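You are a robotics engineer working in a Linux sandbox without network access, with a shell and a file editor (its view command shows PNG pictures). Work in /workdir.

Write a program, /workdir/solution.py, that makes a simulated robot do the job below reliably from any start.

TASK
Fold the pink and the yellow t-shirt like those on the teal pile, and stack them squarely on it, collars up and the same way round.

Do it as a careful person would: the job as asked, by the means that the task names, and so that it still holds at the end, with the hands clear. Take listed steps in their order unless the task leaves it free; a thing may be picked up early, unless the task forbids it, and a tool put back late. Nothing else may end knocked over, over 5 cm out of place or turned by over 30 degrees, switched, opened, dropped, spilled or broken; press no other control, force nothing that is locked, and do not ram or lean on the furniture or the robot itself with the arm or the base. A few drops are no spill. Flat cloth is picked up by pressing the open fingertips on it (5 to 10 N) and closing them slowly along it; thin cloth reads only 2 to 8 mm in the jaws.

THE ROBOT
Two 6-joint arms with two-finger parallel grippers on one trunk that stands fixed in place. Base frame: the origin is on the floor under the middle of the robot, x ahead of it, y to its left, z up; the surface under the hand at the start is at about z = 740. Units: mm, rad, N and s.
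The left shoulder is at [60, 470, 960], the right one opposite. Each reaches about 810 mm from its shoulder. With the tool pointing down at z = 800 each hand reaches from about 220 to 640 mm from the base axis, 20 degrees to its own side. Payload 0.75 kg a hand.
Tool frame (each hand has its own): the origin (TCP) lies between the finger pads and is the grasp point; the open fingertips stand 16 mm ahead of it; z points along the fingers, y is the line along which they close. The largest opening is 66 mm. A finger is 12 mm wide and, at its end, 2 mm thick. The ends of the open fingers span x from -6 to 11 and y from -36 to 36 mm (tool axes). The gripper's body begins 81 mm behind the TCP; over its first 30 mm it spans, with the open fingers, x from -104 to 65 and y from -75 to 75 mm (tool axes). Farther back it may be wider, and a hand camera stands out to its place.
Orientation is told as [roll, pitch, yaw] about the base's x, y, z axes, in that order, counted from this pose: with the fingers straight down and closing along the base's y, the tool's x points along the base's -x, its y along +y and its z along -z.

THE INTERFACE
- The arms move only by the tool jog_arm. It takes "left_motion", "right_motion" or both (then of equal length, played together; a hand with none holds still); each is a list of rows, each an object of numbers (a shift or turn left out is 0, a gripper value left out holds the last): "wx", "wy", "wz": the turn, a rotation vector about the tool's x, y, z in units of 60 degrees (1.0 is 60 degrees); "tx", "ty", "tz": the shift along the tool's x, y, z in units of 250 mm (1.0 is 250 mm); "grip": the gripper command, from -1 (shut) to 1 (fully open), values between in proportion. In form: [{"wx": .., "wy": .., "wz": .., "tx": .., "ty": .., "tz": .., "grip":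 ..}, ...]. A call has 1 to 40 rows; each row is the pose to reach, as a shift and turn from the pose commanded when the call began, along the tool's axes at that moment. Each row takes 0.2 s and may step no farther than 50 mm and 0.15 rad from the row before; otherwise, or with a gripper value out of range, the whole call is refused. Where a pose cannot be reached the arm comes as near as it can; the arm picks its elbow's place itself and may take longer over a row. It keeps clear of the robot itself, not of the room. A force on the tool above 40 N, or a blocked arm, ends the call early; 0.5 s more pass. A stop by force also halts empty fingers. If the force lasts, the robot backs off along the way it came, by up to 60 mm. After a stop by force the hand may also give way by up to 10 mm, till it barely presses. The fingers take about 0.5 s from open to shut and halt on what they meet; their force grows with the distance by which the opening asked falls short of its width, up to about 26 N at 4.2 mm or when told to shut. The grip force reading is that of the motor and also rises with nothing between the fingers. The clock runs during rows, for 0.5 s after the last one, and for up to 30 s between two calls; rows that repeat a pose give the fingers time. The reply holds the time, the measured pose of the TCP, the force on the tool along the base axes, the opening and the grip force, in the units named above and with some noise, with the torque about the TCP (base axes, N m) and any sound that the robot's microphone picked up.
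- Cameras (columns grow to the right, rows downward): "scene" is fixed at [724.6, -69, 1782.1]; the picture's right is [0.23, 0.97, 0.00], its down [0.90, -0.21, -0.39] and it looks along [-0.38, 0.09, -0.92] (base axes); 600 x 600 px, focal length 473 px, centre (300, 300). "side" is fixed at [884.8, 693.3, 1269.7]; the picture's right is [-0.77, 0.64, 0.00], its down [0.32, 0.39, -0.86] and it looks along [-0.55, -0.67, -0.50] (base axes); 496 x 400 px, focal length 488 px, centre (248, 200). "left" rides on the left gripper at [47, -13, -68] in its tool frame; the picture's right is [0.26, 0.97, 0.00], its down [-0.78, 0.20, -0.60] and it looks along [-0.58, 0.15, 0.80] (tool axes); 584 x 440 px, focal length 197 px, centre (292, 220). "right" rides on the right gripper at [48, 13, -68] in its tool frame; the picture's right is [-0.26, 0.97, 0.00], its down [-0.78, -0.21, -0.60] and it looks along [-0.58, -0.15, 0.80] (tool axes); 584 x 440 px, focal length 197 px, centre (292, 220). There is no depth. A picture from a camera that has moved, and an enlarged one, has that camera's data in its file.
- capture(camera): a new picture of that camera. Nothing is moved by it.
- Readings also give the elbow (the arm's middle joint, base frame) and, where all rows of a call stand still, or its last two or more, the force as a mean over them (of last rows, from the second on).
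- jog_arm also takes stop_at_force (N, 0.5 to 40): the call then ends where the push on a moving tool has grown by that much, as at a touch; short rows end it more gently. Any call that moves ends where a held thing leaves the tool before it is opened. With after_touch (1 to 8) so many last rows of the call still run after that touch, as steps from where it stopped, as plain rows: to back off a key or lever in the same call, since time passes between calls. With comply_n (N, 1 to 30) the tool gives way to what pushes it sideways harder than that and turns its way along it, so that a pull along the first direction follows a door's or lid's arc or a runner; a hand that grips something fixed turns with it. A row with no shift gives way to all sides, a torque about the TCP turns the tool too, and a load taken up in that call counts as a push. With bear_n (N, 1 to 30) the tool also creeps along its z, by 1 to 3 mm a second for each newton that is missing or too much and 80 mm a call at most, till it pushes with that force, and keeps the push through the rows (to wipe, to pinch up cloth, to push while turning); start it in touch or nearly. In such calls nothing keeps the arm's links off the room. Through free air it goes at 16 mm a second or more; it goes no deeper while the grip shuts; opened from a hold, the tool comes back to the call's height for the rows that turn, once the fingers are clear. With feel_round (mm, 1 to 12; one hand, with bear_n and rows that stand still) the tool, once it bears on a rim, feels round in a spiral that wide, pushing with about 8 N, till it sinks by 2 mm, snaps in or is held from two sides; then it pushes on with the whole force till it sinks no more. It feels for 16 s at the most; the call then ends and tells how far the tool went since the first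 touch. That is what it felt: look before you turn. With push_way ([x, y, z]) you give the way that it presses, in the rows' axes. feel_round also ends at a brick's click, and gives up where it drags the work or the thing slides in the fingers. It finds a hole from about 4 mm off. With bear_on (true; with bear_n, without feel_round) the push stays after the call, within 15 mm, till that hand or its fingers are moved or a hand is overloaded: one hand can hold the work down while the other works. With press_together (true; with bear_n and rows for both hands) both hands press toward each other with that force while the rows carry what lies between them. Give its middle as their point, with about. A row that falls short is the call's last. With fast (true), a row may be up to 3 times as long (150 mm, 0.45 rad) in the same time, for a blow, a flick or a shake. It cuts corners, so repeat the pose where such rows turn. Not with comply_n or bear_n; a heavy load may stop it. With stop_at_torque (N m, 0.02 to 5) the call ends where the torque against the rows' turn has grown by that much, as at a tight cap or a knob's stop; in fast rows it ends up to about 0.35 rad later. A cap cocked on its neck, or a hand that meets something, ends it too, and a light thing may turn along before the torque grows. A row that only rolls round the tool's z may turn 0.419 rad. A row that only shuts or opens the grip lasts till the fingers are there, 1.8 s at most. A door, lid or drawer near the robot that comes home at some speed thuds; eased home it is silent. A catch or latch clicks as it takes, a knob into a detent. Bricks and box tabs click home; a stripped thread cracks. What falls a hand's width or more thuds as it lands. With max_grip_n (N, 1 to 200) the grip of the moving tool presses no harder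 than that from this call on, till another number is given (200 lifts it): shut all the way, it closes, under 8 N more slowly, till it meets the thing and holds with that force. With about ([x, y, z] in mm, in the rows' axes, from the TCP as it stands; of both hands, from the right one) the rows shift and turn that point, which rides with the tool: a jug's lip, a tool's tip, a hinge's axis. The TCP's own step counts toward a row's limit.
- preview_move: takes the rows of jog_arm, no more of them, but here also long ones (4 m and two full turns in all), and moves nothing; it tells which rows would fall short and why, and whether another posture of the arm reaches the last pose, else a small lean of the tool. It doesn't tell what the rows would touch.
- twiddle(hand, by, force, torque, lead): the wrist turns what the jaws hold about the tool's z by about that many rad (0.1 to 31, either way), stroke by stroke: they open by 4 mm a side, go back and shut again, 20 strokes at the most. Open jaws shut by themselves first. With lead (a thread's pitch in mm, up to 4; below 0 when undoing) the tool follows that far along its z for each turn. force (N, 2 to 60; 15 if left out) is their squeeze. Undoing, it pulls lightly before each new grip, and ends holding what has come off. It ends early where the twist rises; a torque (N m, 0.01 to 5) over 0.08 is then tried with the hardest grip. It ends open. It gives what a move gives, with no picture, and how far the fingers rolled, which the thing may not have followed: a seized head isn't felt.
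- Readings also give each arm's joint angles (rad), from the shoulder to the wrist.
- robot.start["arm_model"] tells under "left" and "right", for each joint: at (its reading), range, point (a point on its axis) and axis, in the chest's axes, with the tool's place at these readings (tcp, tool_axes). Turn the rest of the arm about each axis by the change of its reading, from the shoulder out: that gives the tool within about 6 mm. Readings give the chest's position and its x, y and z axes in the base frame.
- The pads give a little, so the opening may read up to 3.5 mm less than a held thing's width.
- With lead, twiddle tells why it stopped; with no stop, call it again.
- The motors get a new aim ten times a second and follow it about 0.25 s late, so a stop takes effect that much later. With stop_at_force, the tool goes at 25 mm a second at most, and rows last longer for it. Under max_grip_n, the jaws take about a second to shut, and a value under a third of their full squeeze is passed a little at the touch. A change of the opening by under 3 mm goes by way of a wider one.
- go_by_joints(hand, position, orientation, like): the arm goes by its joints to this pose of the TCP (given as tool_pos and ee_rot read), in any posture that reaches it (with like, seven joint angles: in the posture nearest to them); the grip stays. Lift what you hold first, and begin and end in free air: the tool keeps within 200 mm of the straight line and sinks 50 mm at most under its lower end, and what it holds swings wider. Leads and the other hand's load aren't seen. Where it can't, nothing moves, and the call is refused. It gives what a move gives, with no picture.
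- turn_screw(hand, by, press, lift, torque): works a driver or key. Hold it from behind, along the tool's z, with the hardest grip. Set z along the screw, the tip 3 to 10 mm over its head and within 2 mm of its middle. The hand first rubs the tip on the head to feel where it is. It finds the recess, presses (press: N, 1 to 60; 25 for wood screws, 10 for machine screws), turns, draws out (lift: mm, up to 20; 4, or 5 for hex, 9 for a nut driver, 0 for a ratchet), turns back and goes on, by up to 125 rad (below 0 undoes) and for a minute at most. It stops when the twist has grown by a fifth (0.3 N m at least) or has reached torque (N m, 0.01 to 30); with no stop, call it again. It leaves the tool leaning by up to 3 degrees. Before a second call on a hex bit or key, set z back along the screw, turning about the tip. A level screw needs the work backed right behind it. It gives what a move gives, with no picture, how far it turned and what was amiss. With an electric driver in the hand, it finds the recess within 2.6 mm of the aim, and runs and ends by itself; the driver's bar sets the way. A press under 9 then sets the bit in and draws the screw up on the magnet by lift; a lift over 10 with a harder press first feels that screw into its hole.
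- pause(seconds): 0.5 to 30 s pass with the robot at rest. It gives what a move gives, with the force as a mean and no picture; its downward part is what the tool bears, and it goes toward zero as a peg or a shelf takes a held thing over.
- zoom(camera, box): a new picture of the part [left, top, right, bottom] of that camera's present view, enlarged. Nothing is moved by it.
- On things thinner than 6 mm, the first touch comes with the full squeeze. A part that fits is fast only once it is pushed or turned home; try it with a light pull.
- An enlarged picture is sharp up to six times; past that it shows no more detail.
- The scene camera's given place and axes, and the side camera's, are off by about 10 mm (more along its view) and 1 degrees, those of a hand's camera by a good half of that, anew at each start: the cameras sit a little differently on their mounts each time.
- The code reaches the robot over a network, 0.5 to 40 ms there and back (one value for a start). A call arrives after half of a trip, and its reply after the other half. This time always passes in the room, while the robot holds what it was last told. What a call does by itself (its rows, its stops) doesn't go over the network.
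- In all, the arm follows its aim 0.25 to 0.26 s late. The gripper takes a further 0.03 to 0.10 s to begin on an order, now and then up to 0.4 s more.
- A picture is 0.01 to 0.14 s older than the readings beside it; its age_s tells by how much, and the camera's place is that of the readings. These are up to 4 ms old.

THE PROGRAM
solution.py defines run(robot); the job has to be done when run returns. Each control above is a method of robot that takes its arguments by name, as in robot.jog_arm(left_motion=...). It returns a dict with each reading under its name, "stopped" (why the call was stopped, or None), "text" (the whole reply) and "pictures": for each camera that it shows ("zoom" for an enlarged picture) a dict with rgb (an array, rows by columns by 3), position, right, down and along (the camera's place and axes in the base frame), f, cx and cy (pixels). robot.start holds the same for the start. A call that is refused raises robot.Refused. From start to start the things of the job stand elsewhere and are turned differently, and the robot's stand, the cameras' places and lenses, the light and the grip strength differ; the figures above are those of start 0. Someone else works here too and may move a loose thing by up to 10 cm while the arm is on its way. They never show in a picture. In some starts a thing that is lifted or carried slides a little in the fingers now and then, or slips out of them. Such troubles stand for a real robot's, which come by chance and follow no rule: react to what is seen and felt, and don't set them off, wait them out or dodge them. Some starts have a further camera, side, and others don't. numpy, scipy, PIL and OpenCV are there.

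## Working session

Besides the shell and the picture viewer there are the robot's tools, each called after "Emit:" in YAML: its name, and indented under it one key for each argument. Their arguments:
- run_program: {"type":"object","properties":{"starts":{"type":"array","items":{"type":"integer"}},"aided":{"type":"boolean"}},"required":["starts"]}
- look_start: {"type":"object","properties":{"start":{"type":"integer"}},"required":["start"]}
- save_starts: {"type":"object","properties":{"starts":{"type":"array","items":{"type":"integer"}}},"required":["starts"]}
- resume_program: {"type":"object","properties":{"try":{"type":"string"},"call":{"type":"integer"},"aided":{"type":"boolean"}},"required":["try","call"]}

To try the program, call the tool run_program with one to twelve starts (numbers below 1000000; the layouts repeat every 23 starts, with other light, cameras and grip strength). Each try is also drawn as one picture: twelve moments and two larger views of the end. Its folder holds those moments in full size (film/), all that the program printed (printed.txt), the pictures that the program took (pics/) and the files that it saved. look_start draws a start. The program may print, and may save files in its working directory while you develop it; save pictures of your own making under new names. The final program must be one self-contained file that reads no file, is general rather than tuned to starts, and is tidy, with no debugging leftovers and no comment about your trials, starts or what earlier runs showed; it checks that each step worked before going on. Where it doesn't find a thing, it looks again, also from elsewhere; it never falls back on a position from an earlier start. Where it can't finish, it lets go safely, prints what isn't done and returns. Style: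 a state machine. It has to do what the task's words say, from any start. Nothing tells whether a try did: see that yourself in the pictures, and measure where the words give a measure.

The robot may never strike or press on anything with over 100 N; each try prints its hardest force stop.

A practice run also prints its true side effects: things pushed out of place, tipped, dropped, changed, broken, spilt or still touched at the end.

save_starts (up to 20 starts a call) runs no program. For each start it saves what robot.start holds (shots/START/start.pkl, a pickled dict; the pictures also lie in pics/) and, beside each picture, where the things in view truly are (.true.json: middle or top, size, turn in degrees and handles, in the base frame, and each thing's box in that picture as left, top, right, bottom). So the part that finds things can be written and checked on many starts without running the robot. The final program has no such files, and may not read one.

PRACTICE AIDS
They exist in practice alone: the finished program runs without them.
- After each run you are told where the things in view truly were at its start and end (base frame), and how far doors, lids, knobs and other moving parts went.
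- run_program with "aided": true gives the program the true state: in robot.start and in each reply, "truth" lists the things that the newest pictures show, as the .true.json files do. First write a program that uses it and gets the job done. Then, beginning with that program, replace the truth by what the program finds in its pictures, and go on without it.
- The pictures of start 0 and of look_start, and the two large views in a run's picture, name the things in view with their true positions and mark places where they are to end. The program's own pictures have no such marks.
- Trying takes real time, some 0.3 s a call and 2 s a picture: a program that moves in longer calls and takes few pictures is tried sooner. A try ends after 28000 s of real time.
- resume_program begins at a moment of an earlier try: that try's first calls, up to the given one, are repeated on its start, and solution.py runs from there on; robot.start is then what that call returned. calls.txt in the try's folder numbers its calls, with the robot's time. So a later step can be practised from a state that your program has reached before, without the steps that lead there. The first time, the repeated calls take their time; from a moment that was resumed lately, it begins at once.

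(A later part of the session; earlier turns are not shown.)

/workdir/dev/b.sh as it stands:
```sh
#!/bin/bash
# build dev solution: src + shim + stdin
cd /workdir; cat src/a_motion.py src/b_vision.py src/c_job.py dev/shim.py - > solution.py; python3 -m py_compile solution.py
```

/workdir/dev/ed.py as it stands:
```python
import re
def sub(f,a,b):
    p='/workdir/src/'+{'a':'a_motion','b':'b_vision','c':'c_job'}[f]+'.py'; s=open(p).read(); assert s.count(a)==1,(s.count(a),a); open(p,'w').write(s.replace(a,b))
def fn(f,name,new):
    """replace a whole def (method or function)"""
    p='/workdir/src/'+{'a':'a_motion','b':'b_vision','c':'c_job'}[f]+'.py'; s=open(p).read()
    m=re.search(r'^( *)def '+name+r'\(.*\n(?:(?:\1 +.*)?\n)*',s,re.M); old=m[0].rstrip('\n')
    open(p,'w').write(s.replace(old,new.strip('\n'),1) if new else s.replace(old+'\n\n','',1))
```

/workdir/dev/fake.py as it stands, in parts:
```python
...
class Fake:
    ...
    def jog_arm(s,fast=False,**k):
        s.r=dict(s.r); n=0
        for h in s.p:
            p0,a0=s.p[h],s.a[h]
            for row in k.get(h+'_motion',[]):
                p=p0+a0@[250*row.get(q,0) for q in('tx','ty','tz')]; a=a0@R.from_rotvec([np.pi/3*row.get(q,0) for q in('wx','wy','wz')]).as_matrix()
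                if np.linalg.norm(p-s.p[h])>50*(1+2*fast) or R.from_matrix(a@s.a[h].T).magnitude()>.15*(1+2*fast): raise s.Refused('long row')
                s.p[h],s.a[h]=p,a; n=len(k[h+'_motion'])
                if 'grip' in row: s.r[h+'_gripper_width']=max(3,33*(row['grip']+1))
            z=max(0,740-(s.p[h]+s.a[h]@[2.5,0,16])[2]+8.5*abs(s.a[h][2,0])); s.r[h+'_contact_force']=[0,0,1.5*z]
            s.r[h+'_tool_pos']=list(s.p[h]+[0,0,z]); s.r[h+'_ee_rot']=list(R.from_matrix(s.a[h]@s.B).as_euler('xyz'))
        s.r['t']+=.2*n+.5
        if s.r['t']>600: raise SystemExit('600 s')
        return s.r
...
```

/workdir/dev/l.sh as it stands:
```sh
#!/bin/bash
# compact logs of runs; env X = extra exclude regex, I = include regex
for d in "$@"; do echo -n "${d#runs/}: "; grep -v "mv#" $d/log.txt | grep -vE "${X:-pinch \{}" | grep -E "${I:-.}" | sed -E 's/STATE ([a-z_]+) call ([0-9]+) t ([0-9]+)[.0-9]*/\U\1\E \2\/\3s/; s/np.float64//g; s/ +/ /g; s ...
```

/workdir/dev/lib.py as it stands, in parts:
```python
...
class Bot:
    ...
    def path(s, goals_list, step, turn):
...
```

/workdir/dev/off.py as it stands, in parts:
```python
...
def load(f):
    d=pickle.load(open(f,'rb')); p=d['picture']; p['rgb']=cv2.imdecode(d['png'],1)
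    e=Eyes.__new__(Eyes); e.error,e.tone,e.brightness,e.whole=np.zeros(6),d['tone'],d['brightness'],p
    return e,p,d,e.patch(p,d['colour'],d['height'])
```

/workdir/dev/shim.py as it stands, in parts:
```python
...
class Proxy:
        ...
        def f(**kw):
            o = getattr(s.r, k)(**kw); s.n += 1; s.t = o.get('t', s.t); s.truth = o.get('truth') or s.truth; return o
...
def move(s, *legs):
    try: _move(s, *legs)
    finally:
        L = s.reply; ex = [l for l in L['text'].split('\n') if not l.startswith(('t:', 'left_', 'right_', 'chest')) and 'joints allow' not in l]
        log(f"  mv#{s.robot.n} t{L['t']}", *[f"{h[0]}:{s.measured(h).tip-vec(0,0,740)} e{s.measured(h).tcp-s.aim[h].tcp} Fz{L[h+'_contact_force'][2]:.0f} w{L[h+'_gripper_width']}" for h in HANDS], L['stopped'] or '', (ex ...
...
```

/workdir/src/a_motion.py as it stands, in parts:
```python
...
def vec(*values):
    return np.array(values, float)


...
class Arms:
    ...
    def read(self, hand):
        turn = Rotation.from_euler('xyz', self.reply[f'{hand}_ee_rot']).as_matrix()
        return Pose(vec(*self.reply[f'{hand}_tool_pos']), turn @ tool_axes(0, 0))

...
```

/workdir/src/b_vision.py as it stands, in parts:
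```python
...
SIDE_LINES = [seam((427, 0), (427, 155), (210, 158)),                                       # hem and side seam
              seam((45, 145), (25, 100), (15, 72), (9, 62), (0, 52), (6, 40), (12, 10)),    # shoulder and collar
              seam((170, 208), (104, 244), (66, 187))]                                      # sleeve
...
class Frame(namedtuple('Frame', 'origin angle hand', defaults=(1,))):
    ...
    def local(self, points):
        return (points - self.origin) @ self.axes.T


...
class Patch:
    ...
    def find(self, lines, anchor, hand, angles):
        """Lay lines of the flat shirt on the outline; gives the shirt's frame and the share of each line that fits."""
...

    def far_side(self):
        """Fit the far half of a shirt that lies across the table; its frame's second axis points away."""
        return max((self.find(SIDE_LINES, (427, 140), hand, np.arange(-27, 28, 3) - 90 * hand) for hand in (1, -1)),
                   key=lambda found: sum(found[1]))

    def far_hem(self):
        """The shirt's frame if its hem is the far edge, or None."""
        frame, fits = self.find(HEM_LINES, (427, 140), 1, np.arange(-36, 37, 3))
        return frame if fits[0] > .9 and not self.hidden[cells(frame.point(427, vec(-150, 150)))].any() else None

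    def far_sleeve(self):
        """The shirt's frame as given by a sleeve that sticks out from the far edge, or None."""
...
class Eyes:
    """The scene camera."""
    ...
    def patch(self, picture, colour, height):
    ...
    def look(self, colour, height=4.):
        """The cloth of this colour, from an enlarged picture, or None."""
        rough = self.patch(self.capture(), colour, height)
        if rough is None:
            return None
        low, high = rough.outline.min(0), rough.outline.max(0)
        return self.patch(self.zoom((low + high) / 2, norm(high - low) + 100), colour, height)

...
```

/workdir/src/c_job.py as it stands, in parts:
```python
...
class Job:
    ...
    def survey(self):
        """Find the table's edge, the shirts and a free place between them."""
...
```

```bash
        hem_side = np.sign(frame.axes[0, 1])
        if min(fits[:2]) < .75 or patch.print_share(frame, (75, 215), (-25, 60)) < .02:
            self.turn_over(patch, frame, (125, 142), vec(self.laying_x(30), 20 * hem_side))
            return self.first_side
        hem_y = np.interp(self.near, [300, 440], [170, 95])
        self.turn_over(patch, frame, (110, 108), vec(self.laying_x(40) + 5, (hem_y - 185) * hem_side))
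        return self.second_side

    def second_side(self):
        """Fold the far side and its sleeve in."""
        arms, patch = self.arms, self.see()
        frame, fits = patch.far_side()
        folds = [patch.extent(frame, 1, down)[0] for down in (70, 220, 380)]
        if min(fits) < .55 or min(folds) < -125 or max(folds) > -60:
            return self.first_side
        local = frame.local(patch.outline)
        cuff = patch.outline[np.where(np.abs(local[:, 0] - 120) < 55, local[:, 1], 0).argmax()]
        at_hem = LEFT if frame.axes[0, 1] > 0 else RIGHT
        starts = {at_hem: frame.point(np.clip(patch.extent(frame, 0, 138)[1], 390, 445) - 14, 148),
                  OTHER[at_hem]: patch.inside(cuff, 14)}
        for h in HANDS:
            starts[h][0] = min(starts[h][0], farthest_x(h, starts[h][1], 0) + 8)
        self.pinch_both(patch, {h: (starts[h],) for h in HANDS})
        starts = {h: arms.measured(h).tip[:2] for h in HANDS}
        ways = {h: 2 * (frame.local(starts[h])[1] - (92 if h == at_hem else 114)) for h in HANDS}
        arms.move(*(Leg({h: at(h, starts[h] - frame.axes[1] * ways[h] * (2 * k + 1 - np.cos(np.pi * k)) / 4,
                               .4 * ways[h] * np.sin(np.pi * k) + 12 * k) for h in HANDS}, step=45)
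                    for k in np.linspace(0, 1, 9)[1:]))
        arms.release(*HANDS)
        self.shirt.collar = frame.angle + 180
        return self.halve

    def halve(self):
        """Fold the hem over onto the shoulders."""
        arms, shirt, patch = self.arms, self.shirt, self.see(height=8)
        frame, length, width = patch.box(shirt.collar + 180)
        if not (370 < length < 470 and 150 < width < 220):
            return self.plan
        far = LEFT if frame.axes[0, 1] > 0 else RIGHT
        near, side = OTHER[far], SIDE[far]
        frame = frame._replace(hand=-side)
        low, high = patch.extent(frame, 1, length / 2 - 25)
        across = {near: low + 18, far: high - 18}
        posture = {near: (75 * side, 46), far: (-70 * side, 30)}
        corners = {h: frame.point(patch.extent(frame, 0, across[h])[1] - 16, across[h]) for h in HANDS}
        self.pinch_both(patch, {h: (corners[h], *posture[h]) for h in HANDS}, .3)

        def hem_at(along, height):
            return Leg({h: at(h, frame.point(along, .92 * across[h]), height, *posture[h]) for h in HANDS}, step=45)

        drawn = (min(195, crossing(corners[near][0], 230) - 5) - side * frame.origin[1])
        arms.move(Leg(raised(arms.aim, 50)), hem_at(drawn - 15, 150), hem_at(drawn, 230))
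        arms.require_hold(*HANDS)
        collar = np.percentile(frame.local(self.see().outline)[:, 0], 1)
        arms.move(*(hem_at(collar + 235 - 165 * np.sin(a), 180 * np.cos(a) + 20 * np.sin(a))
                    for a in np.radians([0, 20, 40, 60, 75, 90])))
        arms.require_hold(*HANDS)
        arms.release(*HANDS)
        return self.swing

    def swing(self):
        """Turn the folded shirt with two fingertips until it lies ready, its open end toward the robot."""
        shirt, patch = self.shirt, self.see(height=12)
        frame, length, width = patch.box(shirt.collar)
        shirt.visits['swing'] += 1
        if not (165 < length < 255 and 150 < width < 225) or shirt.visits['swing'] > 5:
            shirt.stage = LOOSE
            return self.plan
        shirt.collar, turn, way = frame.angle, 1.07 * wrap(180 - frame.angle), self.ready_place - frame.origin
        more_to_fold = any(other.stage == LOOSE for other in self.shirts if other is not shirt)
        if abs(turn) < 10 + 10 * more_to_fold and (norm(way) < 30 or more_to_fold):
            shirt.visits['swing'] = 0
            if more_to_fold:
                return self.set_aside
            shirt.stage, shirt.place = FOLDED, frame.origin
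            return self.scoop if self.pile else self.plan
        first = frame.angle + 45 + 90 * round((45 - turn / 2 - frame.angle) / 90) if abs(turn) > 40 else 90 - turn / 2

        def tips(k):
            spoke = (78 if abs(turn) > 40 else 68) * toward(first + k * turn)
            return {h: at(h, frame.origin + k * (way + 10 * unit(way)) + SIDE[h] * spoke, -8, -70 * SIDE[h], 38)
                    for h in HANDS}

        self.arms.move(Leg(hovering(tips(0), 90), SHUT, step=110), Leg(hovering(tips(0), 45)))
        self.eyes.require_unmoved(patch)
        self.arms.move(Leg(tips(0), rows=3), *(Leg(tips(k), step=30) for k in np.linspace(0, 1, 7)[1:]),
                       Leg(hovering(tips(1), 90)), aside(*HANDS))
        shirt.collar = 180.
        return self.swing

    def set_aside(self):
        """Slide the first folded shirt out of the way of the second."""
        shirt, patch = self.shirt, self.see(height=12)
        goal = vec(max(self.ready_place[0], self.edge + 105), self.ready_place[1] + 350)
        self.slide(LEFT, patch, patch.middle, goal, 7, -20)
        shirt.stage, shirt.place = FOLDED, goal
        return self.plan

    # ------------------------------------------------------------ stacking

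    def fetch_pile(self):
        """Slide the pile to where both hands reach it."""
        self.arms.move(parked(*HANDS))
        if self.home is None:
            self.home = self.eyes.pile(self.see('teal', PILE_HEIGHT - 3)).origin
        self.pile = Frame(self.home, 0)
        top = self.slide_pile(self.stacking_place + self.lean, 22)
        self.pile = Frame(top.origin - self.lean, top.angle)
        return self.plan

    def bring(self):
        """Slide a folded shirt that was set aside back to the pile."""
        patch = self.see(height=12)
        if norm(patch.middle - self.ready_place) > 70:
            self.slide(LEFT, patch, patch.middle, self.ready_place, 7, -20)
        return self.swing

    def scoop(self):
        """Slip a finger under each side of the folded shirt and shut the hands."""
        arms, patch = self.arms, self.see(height=12)
        frame, length, width = patch.box(0)
        along, half = SCOOP_DEPTH - length / 2, width / 2
        arms.move(sides(frame, along, half + 60, 170, 20, 90, grip=.85, step=100),
                  sides(frame, along, half + 15, 70, 52, 90, 60))
        self.eyes.require_unmoved(patch)
        arms.move(sides(frame, along, half + 15, 20, 52, 90, 60), sides(frame, along, half + 14, -5, 52, 90, 60, rows=2),
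                  sides(frame, along, half - 32, -5, 52, 90, 60, step=15),
                  sides(frame, along, half - 32, -4, 52, 90, 60, grip=SHUT))
        if min(arms.reply[f'{h}_gripper_width'] for h in HANDS) < 3:
            arms.move(sides(frame, along, half - 32, 0, 52, 90, 60, grip=.85),
                      sides(frame, along, half + 20, 5, 52, 90, 60, step=20))
            raise Mishap('the fingers did not get under the shirt')
        self.shirt.span = width - 76
        return self.flip

    def flip(self):
        """Roll the hands over, so that the shirt comes down on the pile face up, its fold first."""
        arms, pile, top, half = self.arms, self.pile, self.top, self.shirt.span / 2
        here = Frame((arms.aim[LEFT].tip[:2] + arms.aim[RIGHT].tip[:2]) / 2, 0)
        end = PILE_LENGTH / 2 - SCOOP_DEPTH + 4
        try:
            arms.move(sides(here, 0, half, 50, 75, 90), sides(here, 20, half, 110, 85, 120),
                      sides(here, 40, half, 190, 85, 170), sides(pile, end - 155, half, top + 170, 85, 180), rest(2))
            arms.require_hold(*HANDS)
            arms.move(*(sides(pile, end - back, half, top + height, tilt, roll, step=35) for back, height, tilt, roll
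                        in ((155, 130, 85, 195), (85, 112, 82, 225), (28, 66, 77, 255), (0, 16, 68, 270))))
        finally:
            self.withdraw()
        return self.inspect

    def withdraw(self):
        """Open the rolled hands, draw them out sideways and roll them back."""
        arms = self.arms
        tips = np.array([arms.aim[h].tip - vec(0, 0, TABLE_Z) for h in HANDS])
        here, half, height = Frame(tips[:, :2].mean(0), self.pile.angle), norm(tips[0] - tips[1]) / 2, tips[:, 2].mean()
        out = {h: arms.aim[h].shifted(*(55 * SIDE[h] * here.axes[1]), 9) for h in HANDS}
        arms.move(Leg(raised(arms.aim, 1), AJAR), Leg(out, step=20),
                  *(sides(here, 0, half + 130, height + 170, 60, roll, step=100) for roll in (220, 110)), parked(*HANDS))

    def inspect(self):
        """See whether the shirt lies squarely on the pile."""
        shirt, patch = self.shirt, self.see(height=self.top + 10)
        frame, length, width = patch.box(self.pile.angle)
        shirt.stage, self.lean = STACKED, self.eyes.pile(patch).origin - self.pile.origin
        self.layers.append(shirt.colour)
        return self.plan

    def return_pile(self):
        """Slide the pile back to where it was."""
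        self.arms.move(parked(*HANDS))
        self.slide_pile(self.home + self.lean, 18)
        self.pile = None
        return self.plan


def run(robot):
    job = Job(robot)
    job.run(job.survey)
E
cat > /tmp/e1.py <<'E'
import sys; sys.path.insert(0,'/workdir/dev')
from ed import *
sub('c','FOLDED_HEIGHT = 18.\n','FOLDED_HEIGHT = 18.\nSCOOP_DEPTH = 78.           # how far from its open end a folded shirt is held\n')
sub('a','''class Arms:
''','''def sides(frame, along, half, height, tilt, roll, gap=0., grip=None, step=50., rows=1):
    """A leg with the hands pointing at each other from both sides of the frame's first axis."""
    return Leg({h: at(h, frame.point(along, half * SIDE[h]), height, frame.angle - 85 * SIDE[h], tilt, roll * SIDE[h], gap)
                for h in HANDS}, grip, step, rows)


class Arms:
''')
sub('c','''                state, failures[state] = state(), 0
''','''                failures[state], state = 0, state()
''')
E
python3 /tmp/e1.py
sed -i "s/not in ('put_down', 'bundle_x', 'report')/not in ('put_down', 'withdraw')/" dev/shim.py
cat > dev/h1.py <<'E'
def STOP(job,name):
    if name=='make_room' and not G.get('rev') and int(job.edge)%2: job.shirts.reverse()
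    if name=='make_room': G['rev']=True
    if name=='plan': del job.shirts[1:]
    return job.arms.robot.t>(170 if name in('pick','trail','stretch') else 300)
E
dev/b.sh < dev/h1.py && python3 dev/fake.py 15 && dev/l.sh /tmp/fake | cut -c1-1500
cat > /tmp/h.py <<'E'
def STOP(job,name):
    return job.arms.robot.t>400
def SETUP(job):
    job.survey(); s=job.shirt
    Patch.box=lambda self,a: Box(Frame(job.ready_place+G.get('d',0),a),215,185)
    job.fetch_pile.__wrapped__ if 0 else None
    for f in (job.fetch_pile,job.set_aside):
        try: f()
        except Mishap as m: log(m)
    job.shirt.collar=90; G['d']=vec(20,-150); job.swing(); G['d']=0
    for s in job.shirts: s.stage=FOLDED; s.collar=180
    job.pile=Frame(job.stacking_place,3)
    return 'plan'
E
for s in 15 3; do dev/b.sh < /tmp/h.py && python3 dev/fake.py $s && dev/l.sh /tmp/fake | cut -c1-1500; done;  sed -n '/STATE scoop/,/STATE inspect/p' /tmp/fake/log.txt | head -12
```

```text
/tmp/fake: SURVEY 0/0s;CALIBRATE 6/1s; cal 0.0,0.0,0.0,0.0,0.0 0.0,0.0,0.0,0.0,0.0 0.0,0.0,0.0,0.0,0.0,0.0; res 0,0,0,0,0,0,0,0;MAKE_ROOM 45/35s edge 288;PLAN 53/43s;PICK 53/43s;TRAIL 58/46s;trail: the trailing end is out of reach;put_down: the cloth clings to the fingers;put_down: the cloth clings to the fingers;put_down: the cloth clings to the fingers;PLAN 76/83s;PICK 76/83s;TRAIL 81/86s;trail: the trailing end is out of reach;put_down: the cloth clings to the fingers;put_down: the cloth clings to the fingers;put_down: the cloth clings to the fingers;PLAN 99/123s;PICK 99/123s;TRAIL 104/126s;trail: the trailing end is out of reach;put_down: the cloth clings to the fingers;put_down: the cloth clings to the fingers;put_down: the cloth clings to the fingers;PLAN 122/163s;PICK 122/163s;TRAIL 127/166s;trail: the trailing end is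 out of reach;put_down: the cloth clings to the fingers;put_down: the cloth clings to the fingers;put_down: the cloth clings to the fingers;PLAN 145/203s;PICK 145/203s;END 203.70000000000016;
/tmp/fake: SURVEY 0/0s;FETCH_PILE 6/1s; pile [ 678 -439] 0.0; pile [ 678 -439] 0.0; pile [ 678 -439] 0.0; pile [ 678 -439] 0.0; pile [ 678 -439] 0.0; pile [ 678 -439] 0.0;the pile does not slide into place;SET_ASIDE 49/53s;SWING 57/61s;PLAN 62/68s;BRING 62/68s;SWING 70/79s;SCOOP 72/79s;FLIP 77/83s;INSPECT 80/94s; pile [ 415 -333] 41.1;PLAN 82/94s;BRING 82/94s;SWING 90/103s;SCOOP 92/103s;FLIP 97/108s;INSPECT 100/119s; pile [453 368] -21.9;PLAN 102/119s;RETURN_PILE 102/119s; pile [451 363] -24.7; pile [451 363] -24.7; pile [451 363] -24.7; pile [451 363] -24.7; pile [451 363] -24.7;return_pile: the pile does not slide into place;RETURN_PILE 144/169s; pile [451 363] -24.7; pile [451 363] -24.7; pile [451 363] -24.7; pile [451 363] -24.7; pile [451 363] -24.7;return_pile: the pile does not slide into place;RETURN_PILE 186/221s; pile [451 363] -24.7; pile [451 363] -24.7; pile [451 363] -24.7; pile [451 363] -24.7; pile [451 363] -24.7;return_pile: the pile does not slide into place;REPORT 228/272s;not done: the pile is not back in its place;END 272.4999999999998;
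/tmp/fake: SURVEY 0/0s;FETCH_PILE 6/1s; pile [ 856 -378] 2.8; pile [ 856 -378] 2.8; pile [ 856 -378] 2.8; pile [ 856 -378] 2.8; pile [ 856 -378] 2.8; pile [ 856 -378] 2.8;the pile does not slide into place;SET_ASIDE 49/43s;SWING 57/51s;PLAN 62/58s;BRING 62/58s;SWING 70/69s;SCOOP 72/69s;FLIP 77/73s;INSPECT 80/84s; pile [ 604 -366] -0.4;PLAN 82/84s;BRING 82/84s;SWING 90/93s;SCOOP 92/93s;FLIP 97/98s;INSPECT 100/108s; pile [629 351] -20.7;PLAN 102/108s;RETURN_PILE 102/108s; pile [629 350] -20.7; pile [629 350] -20.7; pile [629 350] -20.7; pile [629 350] -20.7; pile [629 350] -20.7;return_pile: the pile does not slide into place;RETURN_PILE 144/160s; pile [629 350] -20.7; pile [629 350] -20.7; pile [629 350] -20.7; pile [629 350] -20.7; pile [629 350] -20.7;return_pile: the pile does not slide into place;RETURN_PILE 186/212s; pile [629 350] -20.7; pile [629 350] -20.7; pile [629 350] -20.7; pile [629 350] -20.7; pile [629 350] -20.7;return_pile: the pile does not slide into place;REPORT 228/265s;not done: the pile is not back in its place;END 265.2999999999997;
STATE scoop call 72 t 69.3
  mv#75 t71.39999999999999 l:[491. 239.  94.] e[ 0.  0. -0.] Fz0 w61.050000000000004 r:[491.  61.  94.] e[ 0.  0. -0.] Fz0 w61.050000000000004  ([''], [[0.709, 0.138, 0.0, 1.464, 0.0, 1.56, 0.705], [0.977, 0.613, 0.0, 0.981, 0.0, 1.574, 0.967]])
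  mv#77 t73.49999999999999 l:[491. 192.  20.] e[ 0.  0. -0.] Fz0 w3 r:[492. 107.  20.] e[ 0. -0. -0.] Fz0 w3  ([''], [[0.709, 0.138, 0.0, 1.464, 0.0, 1.56, 0.705], [0.977, 0.613, 0.0, 0.981, 0.0, 1.574, 0.967]])
STATE flip call 77 t 73.49999999999999
  mv#78 t77.39999999999999 l:[ 393. -106.  220.] e[ 0. -0.  0.] Fz0 w3 r:[ 399. -214.  220.] e[ 0.  0. -0.] Fz0 w3  ([''], [[0.709, 0.138, 0.0, 1.464, 0.0, 1.56, 0.705], [0.977, 0.613, 0.0, 0.981, 0.0, 1.574, 0.967]])
  mv#79 t79.89999999999999 l:[548. -97.  58.] e[ 0. -0. -0.] Fz0 w3 r:[ 554. -206.   58.] e[ 0.  0. -0.] Fz0 w3  ([''], [[0.709, 0.138, 0.0, 1.464, 0.0, 1.56, 0.705], [0.977, 0.613, 0.0, 0.981, 0.0, 1.574, 0.967]])
  mv#80 t84.39999999999999 l:[200. 760. 295.] e[-0. -0.  0.] Fz0 w23.099999999999998 r:[ 200. -760.  295.] e[ 0.  0. -0.] Fz0 w23.099999999999998  ([''], [[0.709, 0.138, 0.0, 1.464, 0.0, 1.56, 0.705], [0.977, 0.613, 0.0, 0.981, 0.0, 1.574, 0.967]])
STATE inspect call 80 t 84.39999999999999
STATE scoop call 92 t 93.29999999999998
  mv#95 t95.99999999999999 l:[491. 239.  94.] e[0. 0. 0.] Fz0 w61.050000000000004 r:[491.  61.  94.] e[ 0. -0. -0.] Fz0 w61.050000000000004  ([''], [[0.709, 0.138, 0.0, 1.464, 0.0, 1.56, 0.705], [0.977, 0.613, 0.0, 0.981, 0.0, 1.574, 0.967]])
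  mv#97 t98.09999999999998 l:[491. 192.  20.] e[0. 0. 0.] Fz0 w3 r:[492. 107.  20.] e[ 0. -0. -0.] Fz0 w3  ([''], [[0.709, 0.138, 0.0, 1.464, 0.0, 1.56, 0.705], [0.977, 0.613, 0.0, 0.981, 0.0, 1.574, 0.967]])
STATE flip call 97 t 98.09999999999998
```

```bash
cd /workdir && python3 - <<'E'
s=open('dev/fake.py').read()
s=s.replace("s.r[h+'_gripper_width']=max(3,33*(row['grip']+1))","s.r[h+'_gripper_width']=round(max(3*(p[2]<790),33*(row['grip']+1)),1)")
open('dev/fake.py','w').write(s)
s=open('dev/shim.py').read()
s=s.replace("and 'joints allow' not in l]","and l and 'joints allow' not in l and 'stops so far' not in l]")
open('dev/shim.py','w').write(s)
E
cat > dev/h_smoke.py <<'E'
def STOP(job,name):
    return job.arms.robot.t>500
def SETUP(job):
    job.survey(); fs=sorted(glob.glob('/workdir/runs/056_start1/v*.pkl'))[4:]; fs=fs[:2]+['/workdir/runs/056_start16/'+f for f in sorted(__import__('os').listdir('/workdir/runs/056_start16')) if f.endswith('spread.pkl')][:3]+fs[2:]; look=Eyes.look
    def fake(s,colour,height=4.):
        if not fs: return look(s,colour,height)
        d=pickle.load(open(fs.pop(0),'rb')); p=d['picture']; p['rgb']=cv2.imdecode(d['png'],1); k=s.tone,s.brightness; s.tone,s.brightness=d['tone'],d['brightness']
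        o=s.patch(p,d['colour'],d['height']); s.tone,s.brightness=k; return o
    Eyes.look=fake; Eyes.require_unmoved=lambda s,p:0
    return 'plan'
E
dev/b.sh < dev/h_smoke.py && python3 dev/fake.py 1 && dev/l.sh /tmp/fake | cut -c1-1500; dev/b.sh < dev/h1.py
```

```text
/tmp/fake: SURVEY 0/0s;PLAN 6/1s;PICK 6/1s;TRAIL 8/5s;STRETCH 11/14s;SPREAD 16/20s span 527; fit [299 -31] 88 81/0/0 A63 p0.00 2 -48 -50;STRETCH 20/29s;SPREAD 25/36s span 527; fit [379 27] -66 72/0/0 A60 p0.01 -60 -102 -64;STRETCH 29/44s;SPREAD 34/51s span 527; fit [387 92] -69 100/0/0 A75 p0.00 2 -114 -113;STRETCH 38/60s;SPREAD 43/66s span 527; fit [282 25] -101 41/63/0 A89 p0.00 33 63 97;STRETCH 47/75s;SPREAD 52/81s span 527; fit [295 62] -97 12/65/62 A61 p0.02 28 38 60;STRETCH 56/90s;SPREAD 61/96s span 527; fit [455 37] -89 97/91/100 A107 p0.00 -89 -107 -109;FIRST_SIDE 64/104s; fit [455 39] -89 98/85/100 A119 p0.00 -116 -117 -126;FIRST_SIDE 70/115s; fit [471 5] -84 99/100/91 A121 p0.17 -116 -115 -144;SECOND_SIDE 76/127s; fit [449 25] 63 74/89/100 A109 p0.12 -24 -102 -137;FIRST_SIDE 76/127s; fit [358 6] 86 92/70/18 A66 p0.01 32 11 -9;PLAN 76/127s;PICK 76/127s;TRAIL 78/130s;STRETCH 81/138s;SPREAD 86/145s span 527; fit [389 148] -99 91/0/0 A32 p0.00 18 18 -33;STRETCH 90/154s;SPREAD 95/160s span 527; fit [454 558] -101 78/0/0 A19 p0.00 132 132 21;STRETCH 101/169s;SPREAD 106/176s span 527; fit [454 558] -101 78/0/0 A19 p0.00 132 132 21;STRETCH 112/185s;SPREAD 117/191s span 527; fit [454 558] -101 78/0/0 A19 p0.00 132 132 21;STRETCH 123/200s;SPREAD 128/207s span 527; fit [454 558] -101 78/0/0 A19 p0.00 132 132 21;STRETCH 134/216s;SPREAD 139/222s span 527; fit [454 558] -101 78/0/0 A19 p0.00 132 132 21;STRETCH 145/231s;SPREAD 150/238s span 527; fit [454 558] -101 78/0/0 A19 p0.00
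```

```bash
cd /workdir && cat > /tmp/e1.py <<'E'
import sys; sys.path.insert(0,'/workdir/dev')
from ed import *
fn('b','far_side','''
    def far_side(self):
        """Fit the far half of a shirt that lies across the table; its frame's second axis points away."""
        def merit(found):
            along, across = found[0].local(self.outline).T
            spilt = (along < -20) | (along > 450) | (across > np.where(along < 215, 265, 178))
            return vec(.55, .25, .2) @ found[1] - spilt.mean()

        return max((self.find(SIDE_LINES, (427, 140), hand, np.arange(-27, 28, 3) - 90 * hand) for hand in (1, -1)),
                   key=merit)
''')
E
python3 /tmp/e1.py; dev/b.sh < dev/h_smoke.py && python3 dev/fake.py 1 && dev/l.sh /tmp/fake | cut -c640-1400; grep -c Traceback /tmp/fake/log.txt; dev/b.sh < dev/h1.py
```

```text
126;FIRST_SIDE 70/115s; fit [471 5] -84 99/100/91 A121 p0.17 -116 -115 -144;SECOND_SIDE 76/127s; fit [456 25] -89 100/98/58 A109 p0.01 -98 -91 -94;HALVE 81/135s; box [450 13] 273 406x157 ext [422 193];SWING 87/146s; box [468 11] 92 197x166 ext [219 187];SWING 89/153s; box [434 17] 171 179x180 ext [206 199];SET_ASIDE 89/153s;PLAN 96/161s;PICK 96/161s;TRAIL 100/163s;trail: the trailing end is out of reach;PLAN 107/177s;PICK 107/177s;TRAIL 111/180s;trail: the trailing end is out of reach;PLAN 118/193s;PICK 118/193s;TRAIL 122/196s;trail: the trailing end is out of reach;PLAN 129/209s;PICK 129/209s;TRAIL 133/212s;trail: the trailing end is out of reach;PLAN 140/225s;PICK 140/225s;TRAIL 144/227s;trail: the trailing end is out of reach;PLAN 151/241s;PICK 151
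0
```

Emit:
run_program:
  starts: [92,93,94,95,96,97,98,99,100,101,102,103]

```text
start 92: the program ran to its end; ended at 178 s after 136 calls; force stops 1, the hardest at 40 N; side effects: none; picture: runs/057_start92/film.png
truly, at the start (base frame, mm): pink t-shirt middle [500.0, 438.0, 766.0], its own corners (two of the hem, then the upper outer ends) [[518.0, 437.0, 741.0], [469.0, 482.0, 741.0], [438.0, 510.0, 745.0], [584.0, 386.0, 741.0]], the middle of its top edge [467.0, 548.0, 741.0], 24% lying open; yellow t-shirt middle [464.0, -340.0, 766.0], its own corners (two of the hem, then the upper outer ends) [[450.0, -327.0, 741.0], [456.0, -393.0, 741.0], [460.0, -435.0, 745.0], [437.0, -245.0, 741.0]], the middle of its top edge [413.0, -444.0, 741.0], 24% lying open
truly, at the end (base frame, mm): pink t-shirt middle [467.0, -14.0, 759.0], its own corners (two of the hem, then the upper outer ends) [[346.0, -1.0, 765.0], [512.0, -3.0, 803.0], [412.0, -91.0, 741.0], [522.0, -71.0, 747.0]], the middle of its top edge [489.0, 106.0, 751.0], 22% lying open; yellow t-shirt middle [459.0, -469.0, 761.0], its own corners (two of the hem, then the upper outer ends) [[433.0, -448.0, 742.0], [454.0, -525.0, 741.0], [459.0, -566.0, 746.0], [432.0, -360.0, 741.0]], the middle of its top edge [415.0, -574.0, 742.0], 25% lying open

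start 93: the program ran to its end; ended at 254 s after 206 calls; force stops 4, the hardest at 40 N; side effects: none; picture: runs/057_start93/film.png
truly, at the start (base frame, mm): pink t-shirt middle [484.0, 434.0, 766.0], its own corners (two of the hem, then the upper outer ends) [[498.0, 422.0, 741.0], [487.0, 488.0, 741.0], [480.0, 529.0, 745.0], [519.0, 342.0, 741.0]], the middle of its top edge [525.0, 542.0, 741.0], 24% lying open; yellow t-shirt middle [427.0, -356.0, 766.0], its own corners (two of the hem, then the upper outer ends) [[413.0, -344.0, 741.0], [424.0, -410.0, 741.0], [431.0, -451.0, 745.0], [392.0, -264.0, 741.0]], the middle of its top edge [386.0, -464.0, 741.0], 24% lying open
truly, at the end (base frame, mm): pink t-shirt middle [438.0, 149.0, 755.0], its own corners (two of the hem, then the upper outer ends) [[385.0, 250.0, 763.0], [412.0, 134.0, 784.0], [390.0, 153.0, 745.0], [441.0, 171.0, 757.0]], the middle of its top edge [347.0, 135.0, 742.0], 25% lying open; yellow t-shirt middle [424.0, -451.0, 760.0], its own corners (two of the hem, then the upper outer ends) [[405.0, -440.0, 741.0], [423.0, -507.0, 741.0], [432.0, -547.0, 746.0], [390.0, -343.0, 741.0]], the middle of its top edge [389.0, -559.0, 742.0], 25% lying open

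start 94: the program ran to its end; ended at 179 s after 145 calls; force stops 0; side effects: none; picture: runs/057_start94/film.png
truly, at the start (base frame, mm): pink t-shirt middle [501.0, 382.0, 766.0], its own corners (two of the hem, then the upper outer ends) [[520.0, 378.0, 741.0], [479.0, 431.0, 741.0], [453.0, 464.0, 745.0], [576.0, 316.0, 741.0]], the middle of its top edge [487.0, 496.0, 741.0], 24% lying open; yellow t-shirt middle [427.0, -301.0, 766.0], its own corners (two of the hem, then the upper outer ends) [[416.0, -285.0, 741.0], [412.0, -352.0, 741.0], [409.0, -394.0, 745.0], [414.0, -202.0, 741.0]], the middle of its top edge [362.0, -396.0, 741.0], 24% lying open
truly, at the end (base frame, mm): pink t-shirt middle [445.0, 14.0, 749.0], its own corners (two of the hem, then the upper outer ends) [[507.0, -204.0, 742.0], [406.0, -198.0, 744.0], [483.0, 140.0, 769.0], [582.0, 86.0, 741.0]], the middle of its top edge [401.0, 198.0, 742.0], 67% lying open; yellow t-shirt middle [423.0, -450.0, 760.0], its own corners (two of the hem, then the upper outer ends) [[400.0, -425.0, 741.0], [409.0, -504.0, 741.0], [408.0, -546.0, 746.0], [414.0, -334.0, 741.0]], the middle of its top edge [365.0, -547.0, 742.0], 26% lying open; folded teal t-shirt middle [695.0, -345.0, 771.0], turned -89.0 degrees

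start 95: the program ran to its end; ended at 254 s after 190 calls; force stops 2, the hardest at 40 N; side effects: none; picture: runs/057_start95/film.png
truly, at the start (base frame, mm): pink t-shirt middle [630.0, 354.0, 766.0], its own corners (two of the hem, then the upper outer ends) [[646.0, 345.0, 741.0], [621.0, 407.0, 741.0], [605.0, 446.0, 745.0], [684.0, 271.0, 741.0]], the middle of its top edge [647.0, 468.0, 741.0], 24% lying open; yellow t-shirt middle [550.0, -397.0, 766.0], its own corners (two of the hem, then the upper outer ends) [[535.0, -386.0, 741.0], [551.0, -451.0, 741.0], [561.0, -492.0, 745.0], [508.0, -307.0, 741.0]], the middle of its top edge [517.0, -507.0, 741.0], 24% lying open
truly, at the end (base frame, mm): pink t-shirt middle [543.0, -9.0, 751.0], its own corners (two of the hem, then the upper outer ends) [[510.0, 214.0, 751.0], [606.0, 196.0, 742.0], [606.0, -70.0, 741.0], [584.0, -115.0, 775.0]], the middle of its top edge [492.0, -192.0, 742.0], 54% lying open; yellow t-shirt middle [548.0, -516.0, 760.0], its own corners (two of the hem, then the upper outer ends) [[517.0, -500.0, 742.0], [551.0, -572.0, 741.0], [562.0, -612.0, 746.0], [508.0, -410.0, 741.0]], the middle of its top edge [521.0, -627.0, 742.0], 26% lying open

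start 96: the program ran to its end; ended at 190 s after 137 calls; force stops 2, the hardest at 40 N; side effects: none; picture: runs/057_start96/film.png
truly, at the start (base frame, mm): pink t-shirt middle [646.0, 426.0, 766.0], its own corners (two of the hem, then the upper outer ends) [[665.0, 424.0, 741.0], [617.0, 470.0, 741.0], [586.0, 499.0, 745.0], [730.0, 373.0, 741.0]], the middle of its top edge [614.0, 536.0, 741.0], 24% lying open; yellow t-shirt middle [554.0, -267.0, 766.0], its own corners (two of the hem, then the upper outer ends) [[540.0, -256.0, 741.0], [553.0, -321.0, 741.0], [562.0, -362.0, 745.0], [515.0, -176.0, 741.0]], the middle of its top edge [518.0, -376.0, 741.0], 24% lying open
truly, at the end (base frame, mm): pink t-shirt middle [569.0, 8.0, 769.0], its own corners (two of the hem, then the upper outer ends) [[509.0, -11.0, 748.0], [601.0, -75.0, 773.0], [578.0, -1.0, 741.0], [548.0, 100.0, 741.0]], the middle of its top edge [611.0, -29.0, 756.0], 17% lying open; yellow t-shirt middle [576.0, -485.0, 760.0], its own corners (two of the hem, then the upper outer ends) [[551.0, -469.0, 741.0], [586.0, -538.0, 741.0], [598.0, -580.0, 746.0], [530.0, -383.0, 741.0]], the middle of its top edge [549.0, -598.0, 742.0], 25% lying open

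start 97: the program ran to its end; ended at 223 s after 188 calls; force stops 3, the hardest at 41 N; side effects: none; picture: runs/057_start97/film.png
truly, at the start (base frame, mm): pink t-shirt middle [487.0, 393.0, 766.0], its own corners (two of the hem, then the upper outer ends) [[503.0, 382.0, 741.0], [484.0, 446.0, 741.0], [471.0, 487.0, 745.0], [533.0, 305.0, 741.0]], the middle of its top edge [515.0, 504.0, 741.0], 24% lying open; yellow t-shirt middle [421.0, -310.0, 766.0], its own corners (two of the hem, then the upper outer ends) [[406.0, -299.0, 741.0], [421.0, -364.0, 741.0], [431.0, -405.0, 745.0], [381.0, -220.0, 741.0]], the middle of its top edge [387.0, -420.0, 741.0], 24% lying open
truly, at the end (base frame, mm): pink t-shirt middle [445.0, 156.0, 755.0], its own corners (two of the hem, then the upper outer ends) [[359.0, 193.0, 772.0], [344.0, 147.0, 767.0], [417.0, 196.0, 745.0], [431.0, 162.0, 756.0]], the middle of its top edge [353.0, 159.0, 742.0], 23% lying open; yellow t-shirt middle [416.0, -448.0, 760.0], its own corners (two of the hem, then the upper outer ends) [[388.0, -430.0, 742.0], [418.0, -504.0, 741.0], [427.0, -545.0, 746.0], [381.0, -339.0, 741.0]], the middle of its top edge [385.0, -557.0, 742.0], 25% lying open

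start 98: the program ran to its end; ended at 176 s after 133 calls; force stops 0; side effects: pink shirt is still touched; picture: runs/057_start98/film.png
truly, at the start (base frame, mm): pink t-shirt middle [359.0, 367.0, 766.0], its own corners (two of the hem, then the upper outer ends) [[377.0, 361.0, 741.0], [343.0, 418.0, 741.0], [320.0, 454.0, 745.0], [426.0, 294.0, 741.0]], the middle of its top edge [358.0, 482.0, 741.0], 24% lying open; yellow t-shirt middle [315.0, -416.0, 766.0], its own corners (two of the hem, then the upper outer ends) [[298.0, -408.0, 741.0], [325.0, -469.0, 741.0], [342.0, -507.0, 745.0], [258.0, -335.0, 741.0]], the middle of its top edge [301.0, -530.0, 741.0], 24% lying open
truly, at the end (base frame, mm): pink t-shirt middle [358.0, 36.0, 748.0], its own corners (two of the hem, then the upper outer ends) [[464.0, -43.0, 743.0], [236.0, -154.0, 742.0], [479.0, -51.0, 741.0], [385.0, 212.0, 763.0]], the middle of its top edge [399.0, 177.0, 743.0], 46% lying open; yellow t-shirt middle [315.0, -416.0, 766.0], its own corners (two of the hem, then the upper outer ends) [[298.0, -408.0, 741.0], [325.0, -469.0, 741.0], [342.0, -507.0, 745.0], [258.0, -335.0, 741.0]], the middle of its top edge [301.0, -530.0, 741.0], 24% lying open; folded teal t-shirt middle [605.0, -441.0, 750.0], turned -91.0 degrees; folded teal t-shirt middle [595.0, -445.0, 771.0], turned -89.0 degrees

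start 99: the program ran to its end; ended at 217 s after 186 calls; force stops 3, the hardest at 43 N; side effects: none; picture: runs/057_start99/film.png
truly, at the start (base frame, mm): pink t-shirt middle [518.0, 436.0, 766.0], its own corners (two of the hem, then the upper outer ends) [[535.0, 427.0, 741.0], [511.0, 489.0, 741.0], [496.0, 529.0, 745.0], [570.0, 352.0, 741.0]], the middle of its top edge [538.0, 549.0, 741.0], 24% lying open; yellow t-shirt middle [496.0, -322.0, 766.0], its own corners (two of the hem, then the upper outer ends) [[481.0, -310.0, 741.0], [494.0, -376.0, 741.0], [502.0, -417.0, 745.0], [459.0, -230.0, 741.0]], the middle of its top edge [457.0, -430.0, 741.0], 24% lying open
truly, at the end (base frame, mm): pink t-shirt middle [447.0, 155.0, 757.0], its own corners (two of the hem, then the upper outer ends) [[378.0, 222.0, 779.0], [393.0, 180.0, 789.0], [425.0, 197.0, 745.0], [462.0, 161.0, 757.0]], the middle of its top edge [355.0, 137.0, 742.0], 22% lying open; yellow t-shirt middle [450.0, -462.0, 760.0], its own corners (two of the hem, then the upper outer ends) [[419.0, -469.0, 742.0], [492.0, -500.0, 741.0], [526.0, -524.0, 746.0], [349.0, -404.0, 741.0]], the middle of its top edge [498.0, -573.0, 742.0], 26% lying open

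start 100: the program ran to its end; ended at 222 s after 197 calls; force stops 3, the hardest at 54 N; side effects: none; picture: runs/057_start100/film.png
truly, at the start (base frame, mm): pink t-shirt middle [318.0, 405.0, 766.0], its own corners (two of the hem, then the upper outer ends) [[334.0, 394.0, 741.0], [314.0, 458.0, 741.0], [301.0, 498.0, 745.0], [366.0, 318.0, 741.0]], the middle of its top edge [344.0, 517.0, 741.0], 24% lying open; yellow t-shirt middle [283.0, -391.0, 766.0], its own corners (two of the hem, then the upper outer ends) [[271.0, -377.0, 741.0], [271.0, -444.0, 741.0], [271.0, -486.0, 745.0], [264.0, -294.0, 741.0]], the middle of its top edge [224.0, -490.0, 741.0], 24% lying open
truly, at the end (base frame, mm): pink t-shirt middle [433.0, 162.0, 756.0], its own corners (two of the hem, then the upper outer ends) [[379.0, 203.0, 788.0], [380.0, 162.0, 783.0], [420.0, 220.0, 748.0], [436.0, 170.0, 758.0]], the middle of its top edge [339.0, 137.0, 742.0], 22% lying open; yellow t-shirt middle [279.0, -444.0, 760.0], its own corners (two of the hem, then the upper outer ends) [[255.0, -420.0, 742.0], [268.0, -499.0, 741.0], [267.0, -541.0, 746.0], [264.0, -331.0, 741.0]], the middle of its top edge [224.0, -543.0, 742.0], 25% lying open

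start 101: the program ran to its end; ended at 137 s after 118 calls; force stops 0; side effects: pink shirt on the floor; picture: runs/057_start101/film.png
truly, at the start (base frame, mm): pink t-shirt middle [537.0, 344.0, 766.0], its own corners (two of the hem, then the upper outer ends) [[552.0, 333.0, 741.0], [534.0, 397.0, 741.0], [522.0, 438.0, 745.0], [582.0, 255.0, 741.0]], the middle of its top edge [566.0, 455.0, 741.0], 24% lying open; yellow t-shirt middle [470.0, -344.0, 766.0], its own corners (two of the hem, then the upper outer ends) [[459.0, -328.0, 741.0], [453.0, -394.0, 741.0], [449.0, -436.0, 745.0], [461.0, -245.0, 741.0]], the middle of its top edge [402.0, -436.0, 741.0], 24% lying open
truly, at the end (base frame, mm): pink t-shirt middle [275.0, 402.0, 15.0], its own corners (two of the hem, then the upper outer ends) [[100.0, 475.0, 2.0], [262.0, 489.0, 10.0], [358.0, 451.0, 1.0], [111.0, 380.0, 1.0]], the middle of its top edge [266.0, 288.0, 9.0], 37% lying open; yellow t-shirt middle [486.0, -431.0, 762.0], its own corners (two of the hem, then the upper outer ends) [[473.0, -414.0, 741.0], [475.0, -483.0, 741.0], [475.0, -526.0, 746.0], [477.0, -320.0, 741.0]], the middle of its top edge [419.0, -534.0, 742.0], 25% lying open

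start 102: the program ran to its end; ended at 186 s after 138 calls; force stops 0; side effects: none; picture: runs/057_start102/film.png
truly, at the start (base frame, mm): pink t-shirt middle [416.0, 226.0, 766.0], its own corners (two of the hem, then the upper outer ends) [[432.0, 216.0, 741.0], [412.0, 279.0, 741.0], [399.0, 319.0, 745.0], [464.0, 139.0, 741.0]], the middle of its top edge [442.0, 338.0, 741.0], 24% lying open; yellow t-shirt middle [324.0, -514.0, 766.0], its own corners (two of the hem, then the upper outer ends) [[308.0, -504.0, 741.0], [330.0, -567.0, 741.0], [345.0, -607.0, 745.0], [274.0, -428.0, 741.0]], the middle of its top edge [302.0, -626.0, 741.0], 24% lying open
truly, at the end (base frame, mm): pink t-shirt middle [334.0, -36.0, 760.0], its own corners (two of the hem, then the upper outer ends) [[336.0, 93.0, 807.0], [392.0, 124.0, 742.0], [418.0, -136.0, 741.0], [390.0, -85.0, 748.0]], the middle of its top edge [328.0, -140.0, 786.0], 24% lying open; yellow t-shirt middle [324.0, -514.0, 766.0], its own corners (two of the hem, then the upper outer ends) [[308.0, -504.0, 741.0], [330.0, -567.0, 741.0], [345.0, -607.0, 745.0], [274.0, -428.0, 741.0]], the middle of its top edge [302.0, -626.0, 741.0], 24% lying open; folded teal t-shirt middle [595.0, -544.0, 771.0], turned -89.0 degrees; folded teal t-shirt middle [605.0, -540.0, 750.0], turned -91.0 degrees

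start 103: the program ran to its end; ended at 187 s after 139 calls; force stops 0; side effects: pink shirt is still touched; picture: runs/057_start103/film.png
truly, at the start (base frame, mm): pink t-shirt middle [419.0, 424.0, 766.0], its own corners (two of the hem, then the upper outer ends) [[437.0, 421.0, 741.0], [392.0, 470.0, 741.0], [363.0, 501.0, 745.0], [499.0, 365.0, 741.0]], the middle of its top edge [394.0, 536.0, 741.0], 24% lying open; yellow t-shirt middle [383.0, -321.0, 766.0], its own corners (two of the hem, then the upper outer ends) [[366.0, -312.0, 741.0], [392.0, -374.0, 741.0], [409.0, -413.0, 745.0], [328.0, -239.0, 741.0]], the middle of its top edge [368.0, -435.0, 741.0], 24% lying open
truly, at the end (base frame, mm): pink t-shirt middle [427.0, 10.0, 746.0], its own corners (two of the hem, then the upper outer ends) [[261.0, -179.0, 764.0], [281.0, 118.0, 752.0], [494.0, 155.0, 741.0], [525.0, -162.0, 741.0]], the middle of its top edge [627.0, 38.0, 742.0], 80% lying open; yellow t-shirt middle [381.0, -438.0, 760.0], its own corners (two of the hem, then the upper outer ends) [[349.0, -426.0, 742.0], [392.0, -493.0, 741.0], [408.0, -531.0, 746.0], [327.0, -338.0, 741.0]], the middle of its top edge [370.0, -551.0, 742.0], 25% lying open; folded teal t-shirt middle [655.0, -391.0, 750.0], turned -91.0 degrees; folded teal t-shirt middle [645.0, -395.0, 771.0], turned -89.0 degrees
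```

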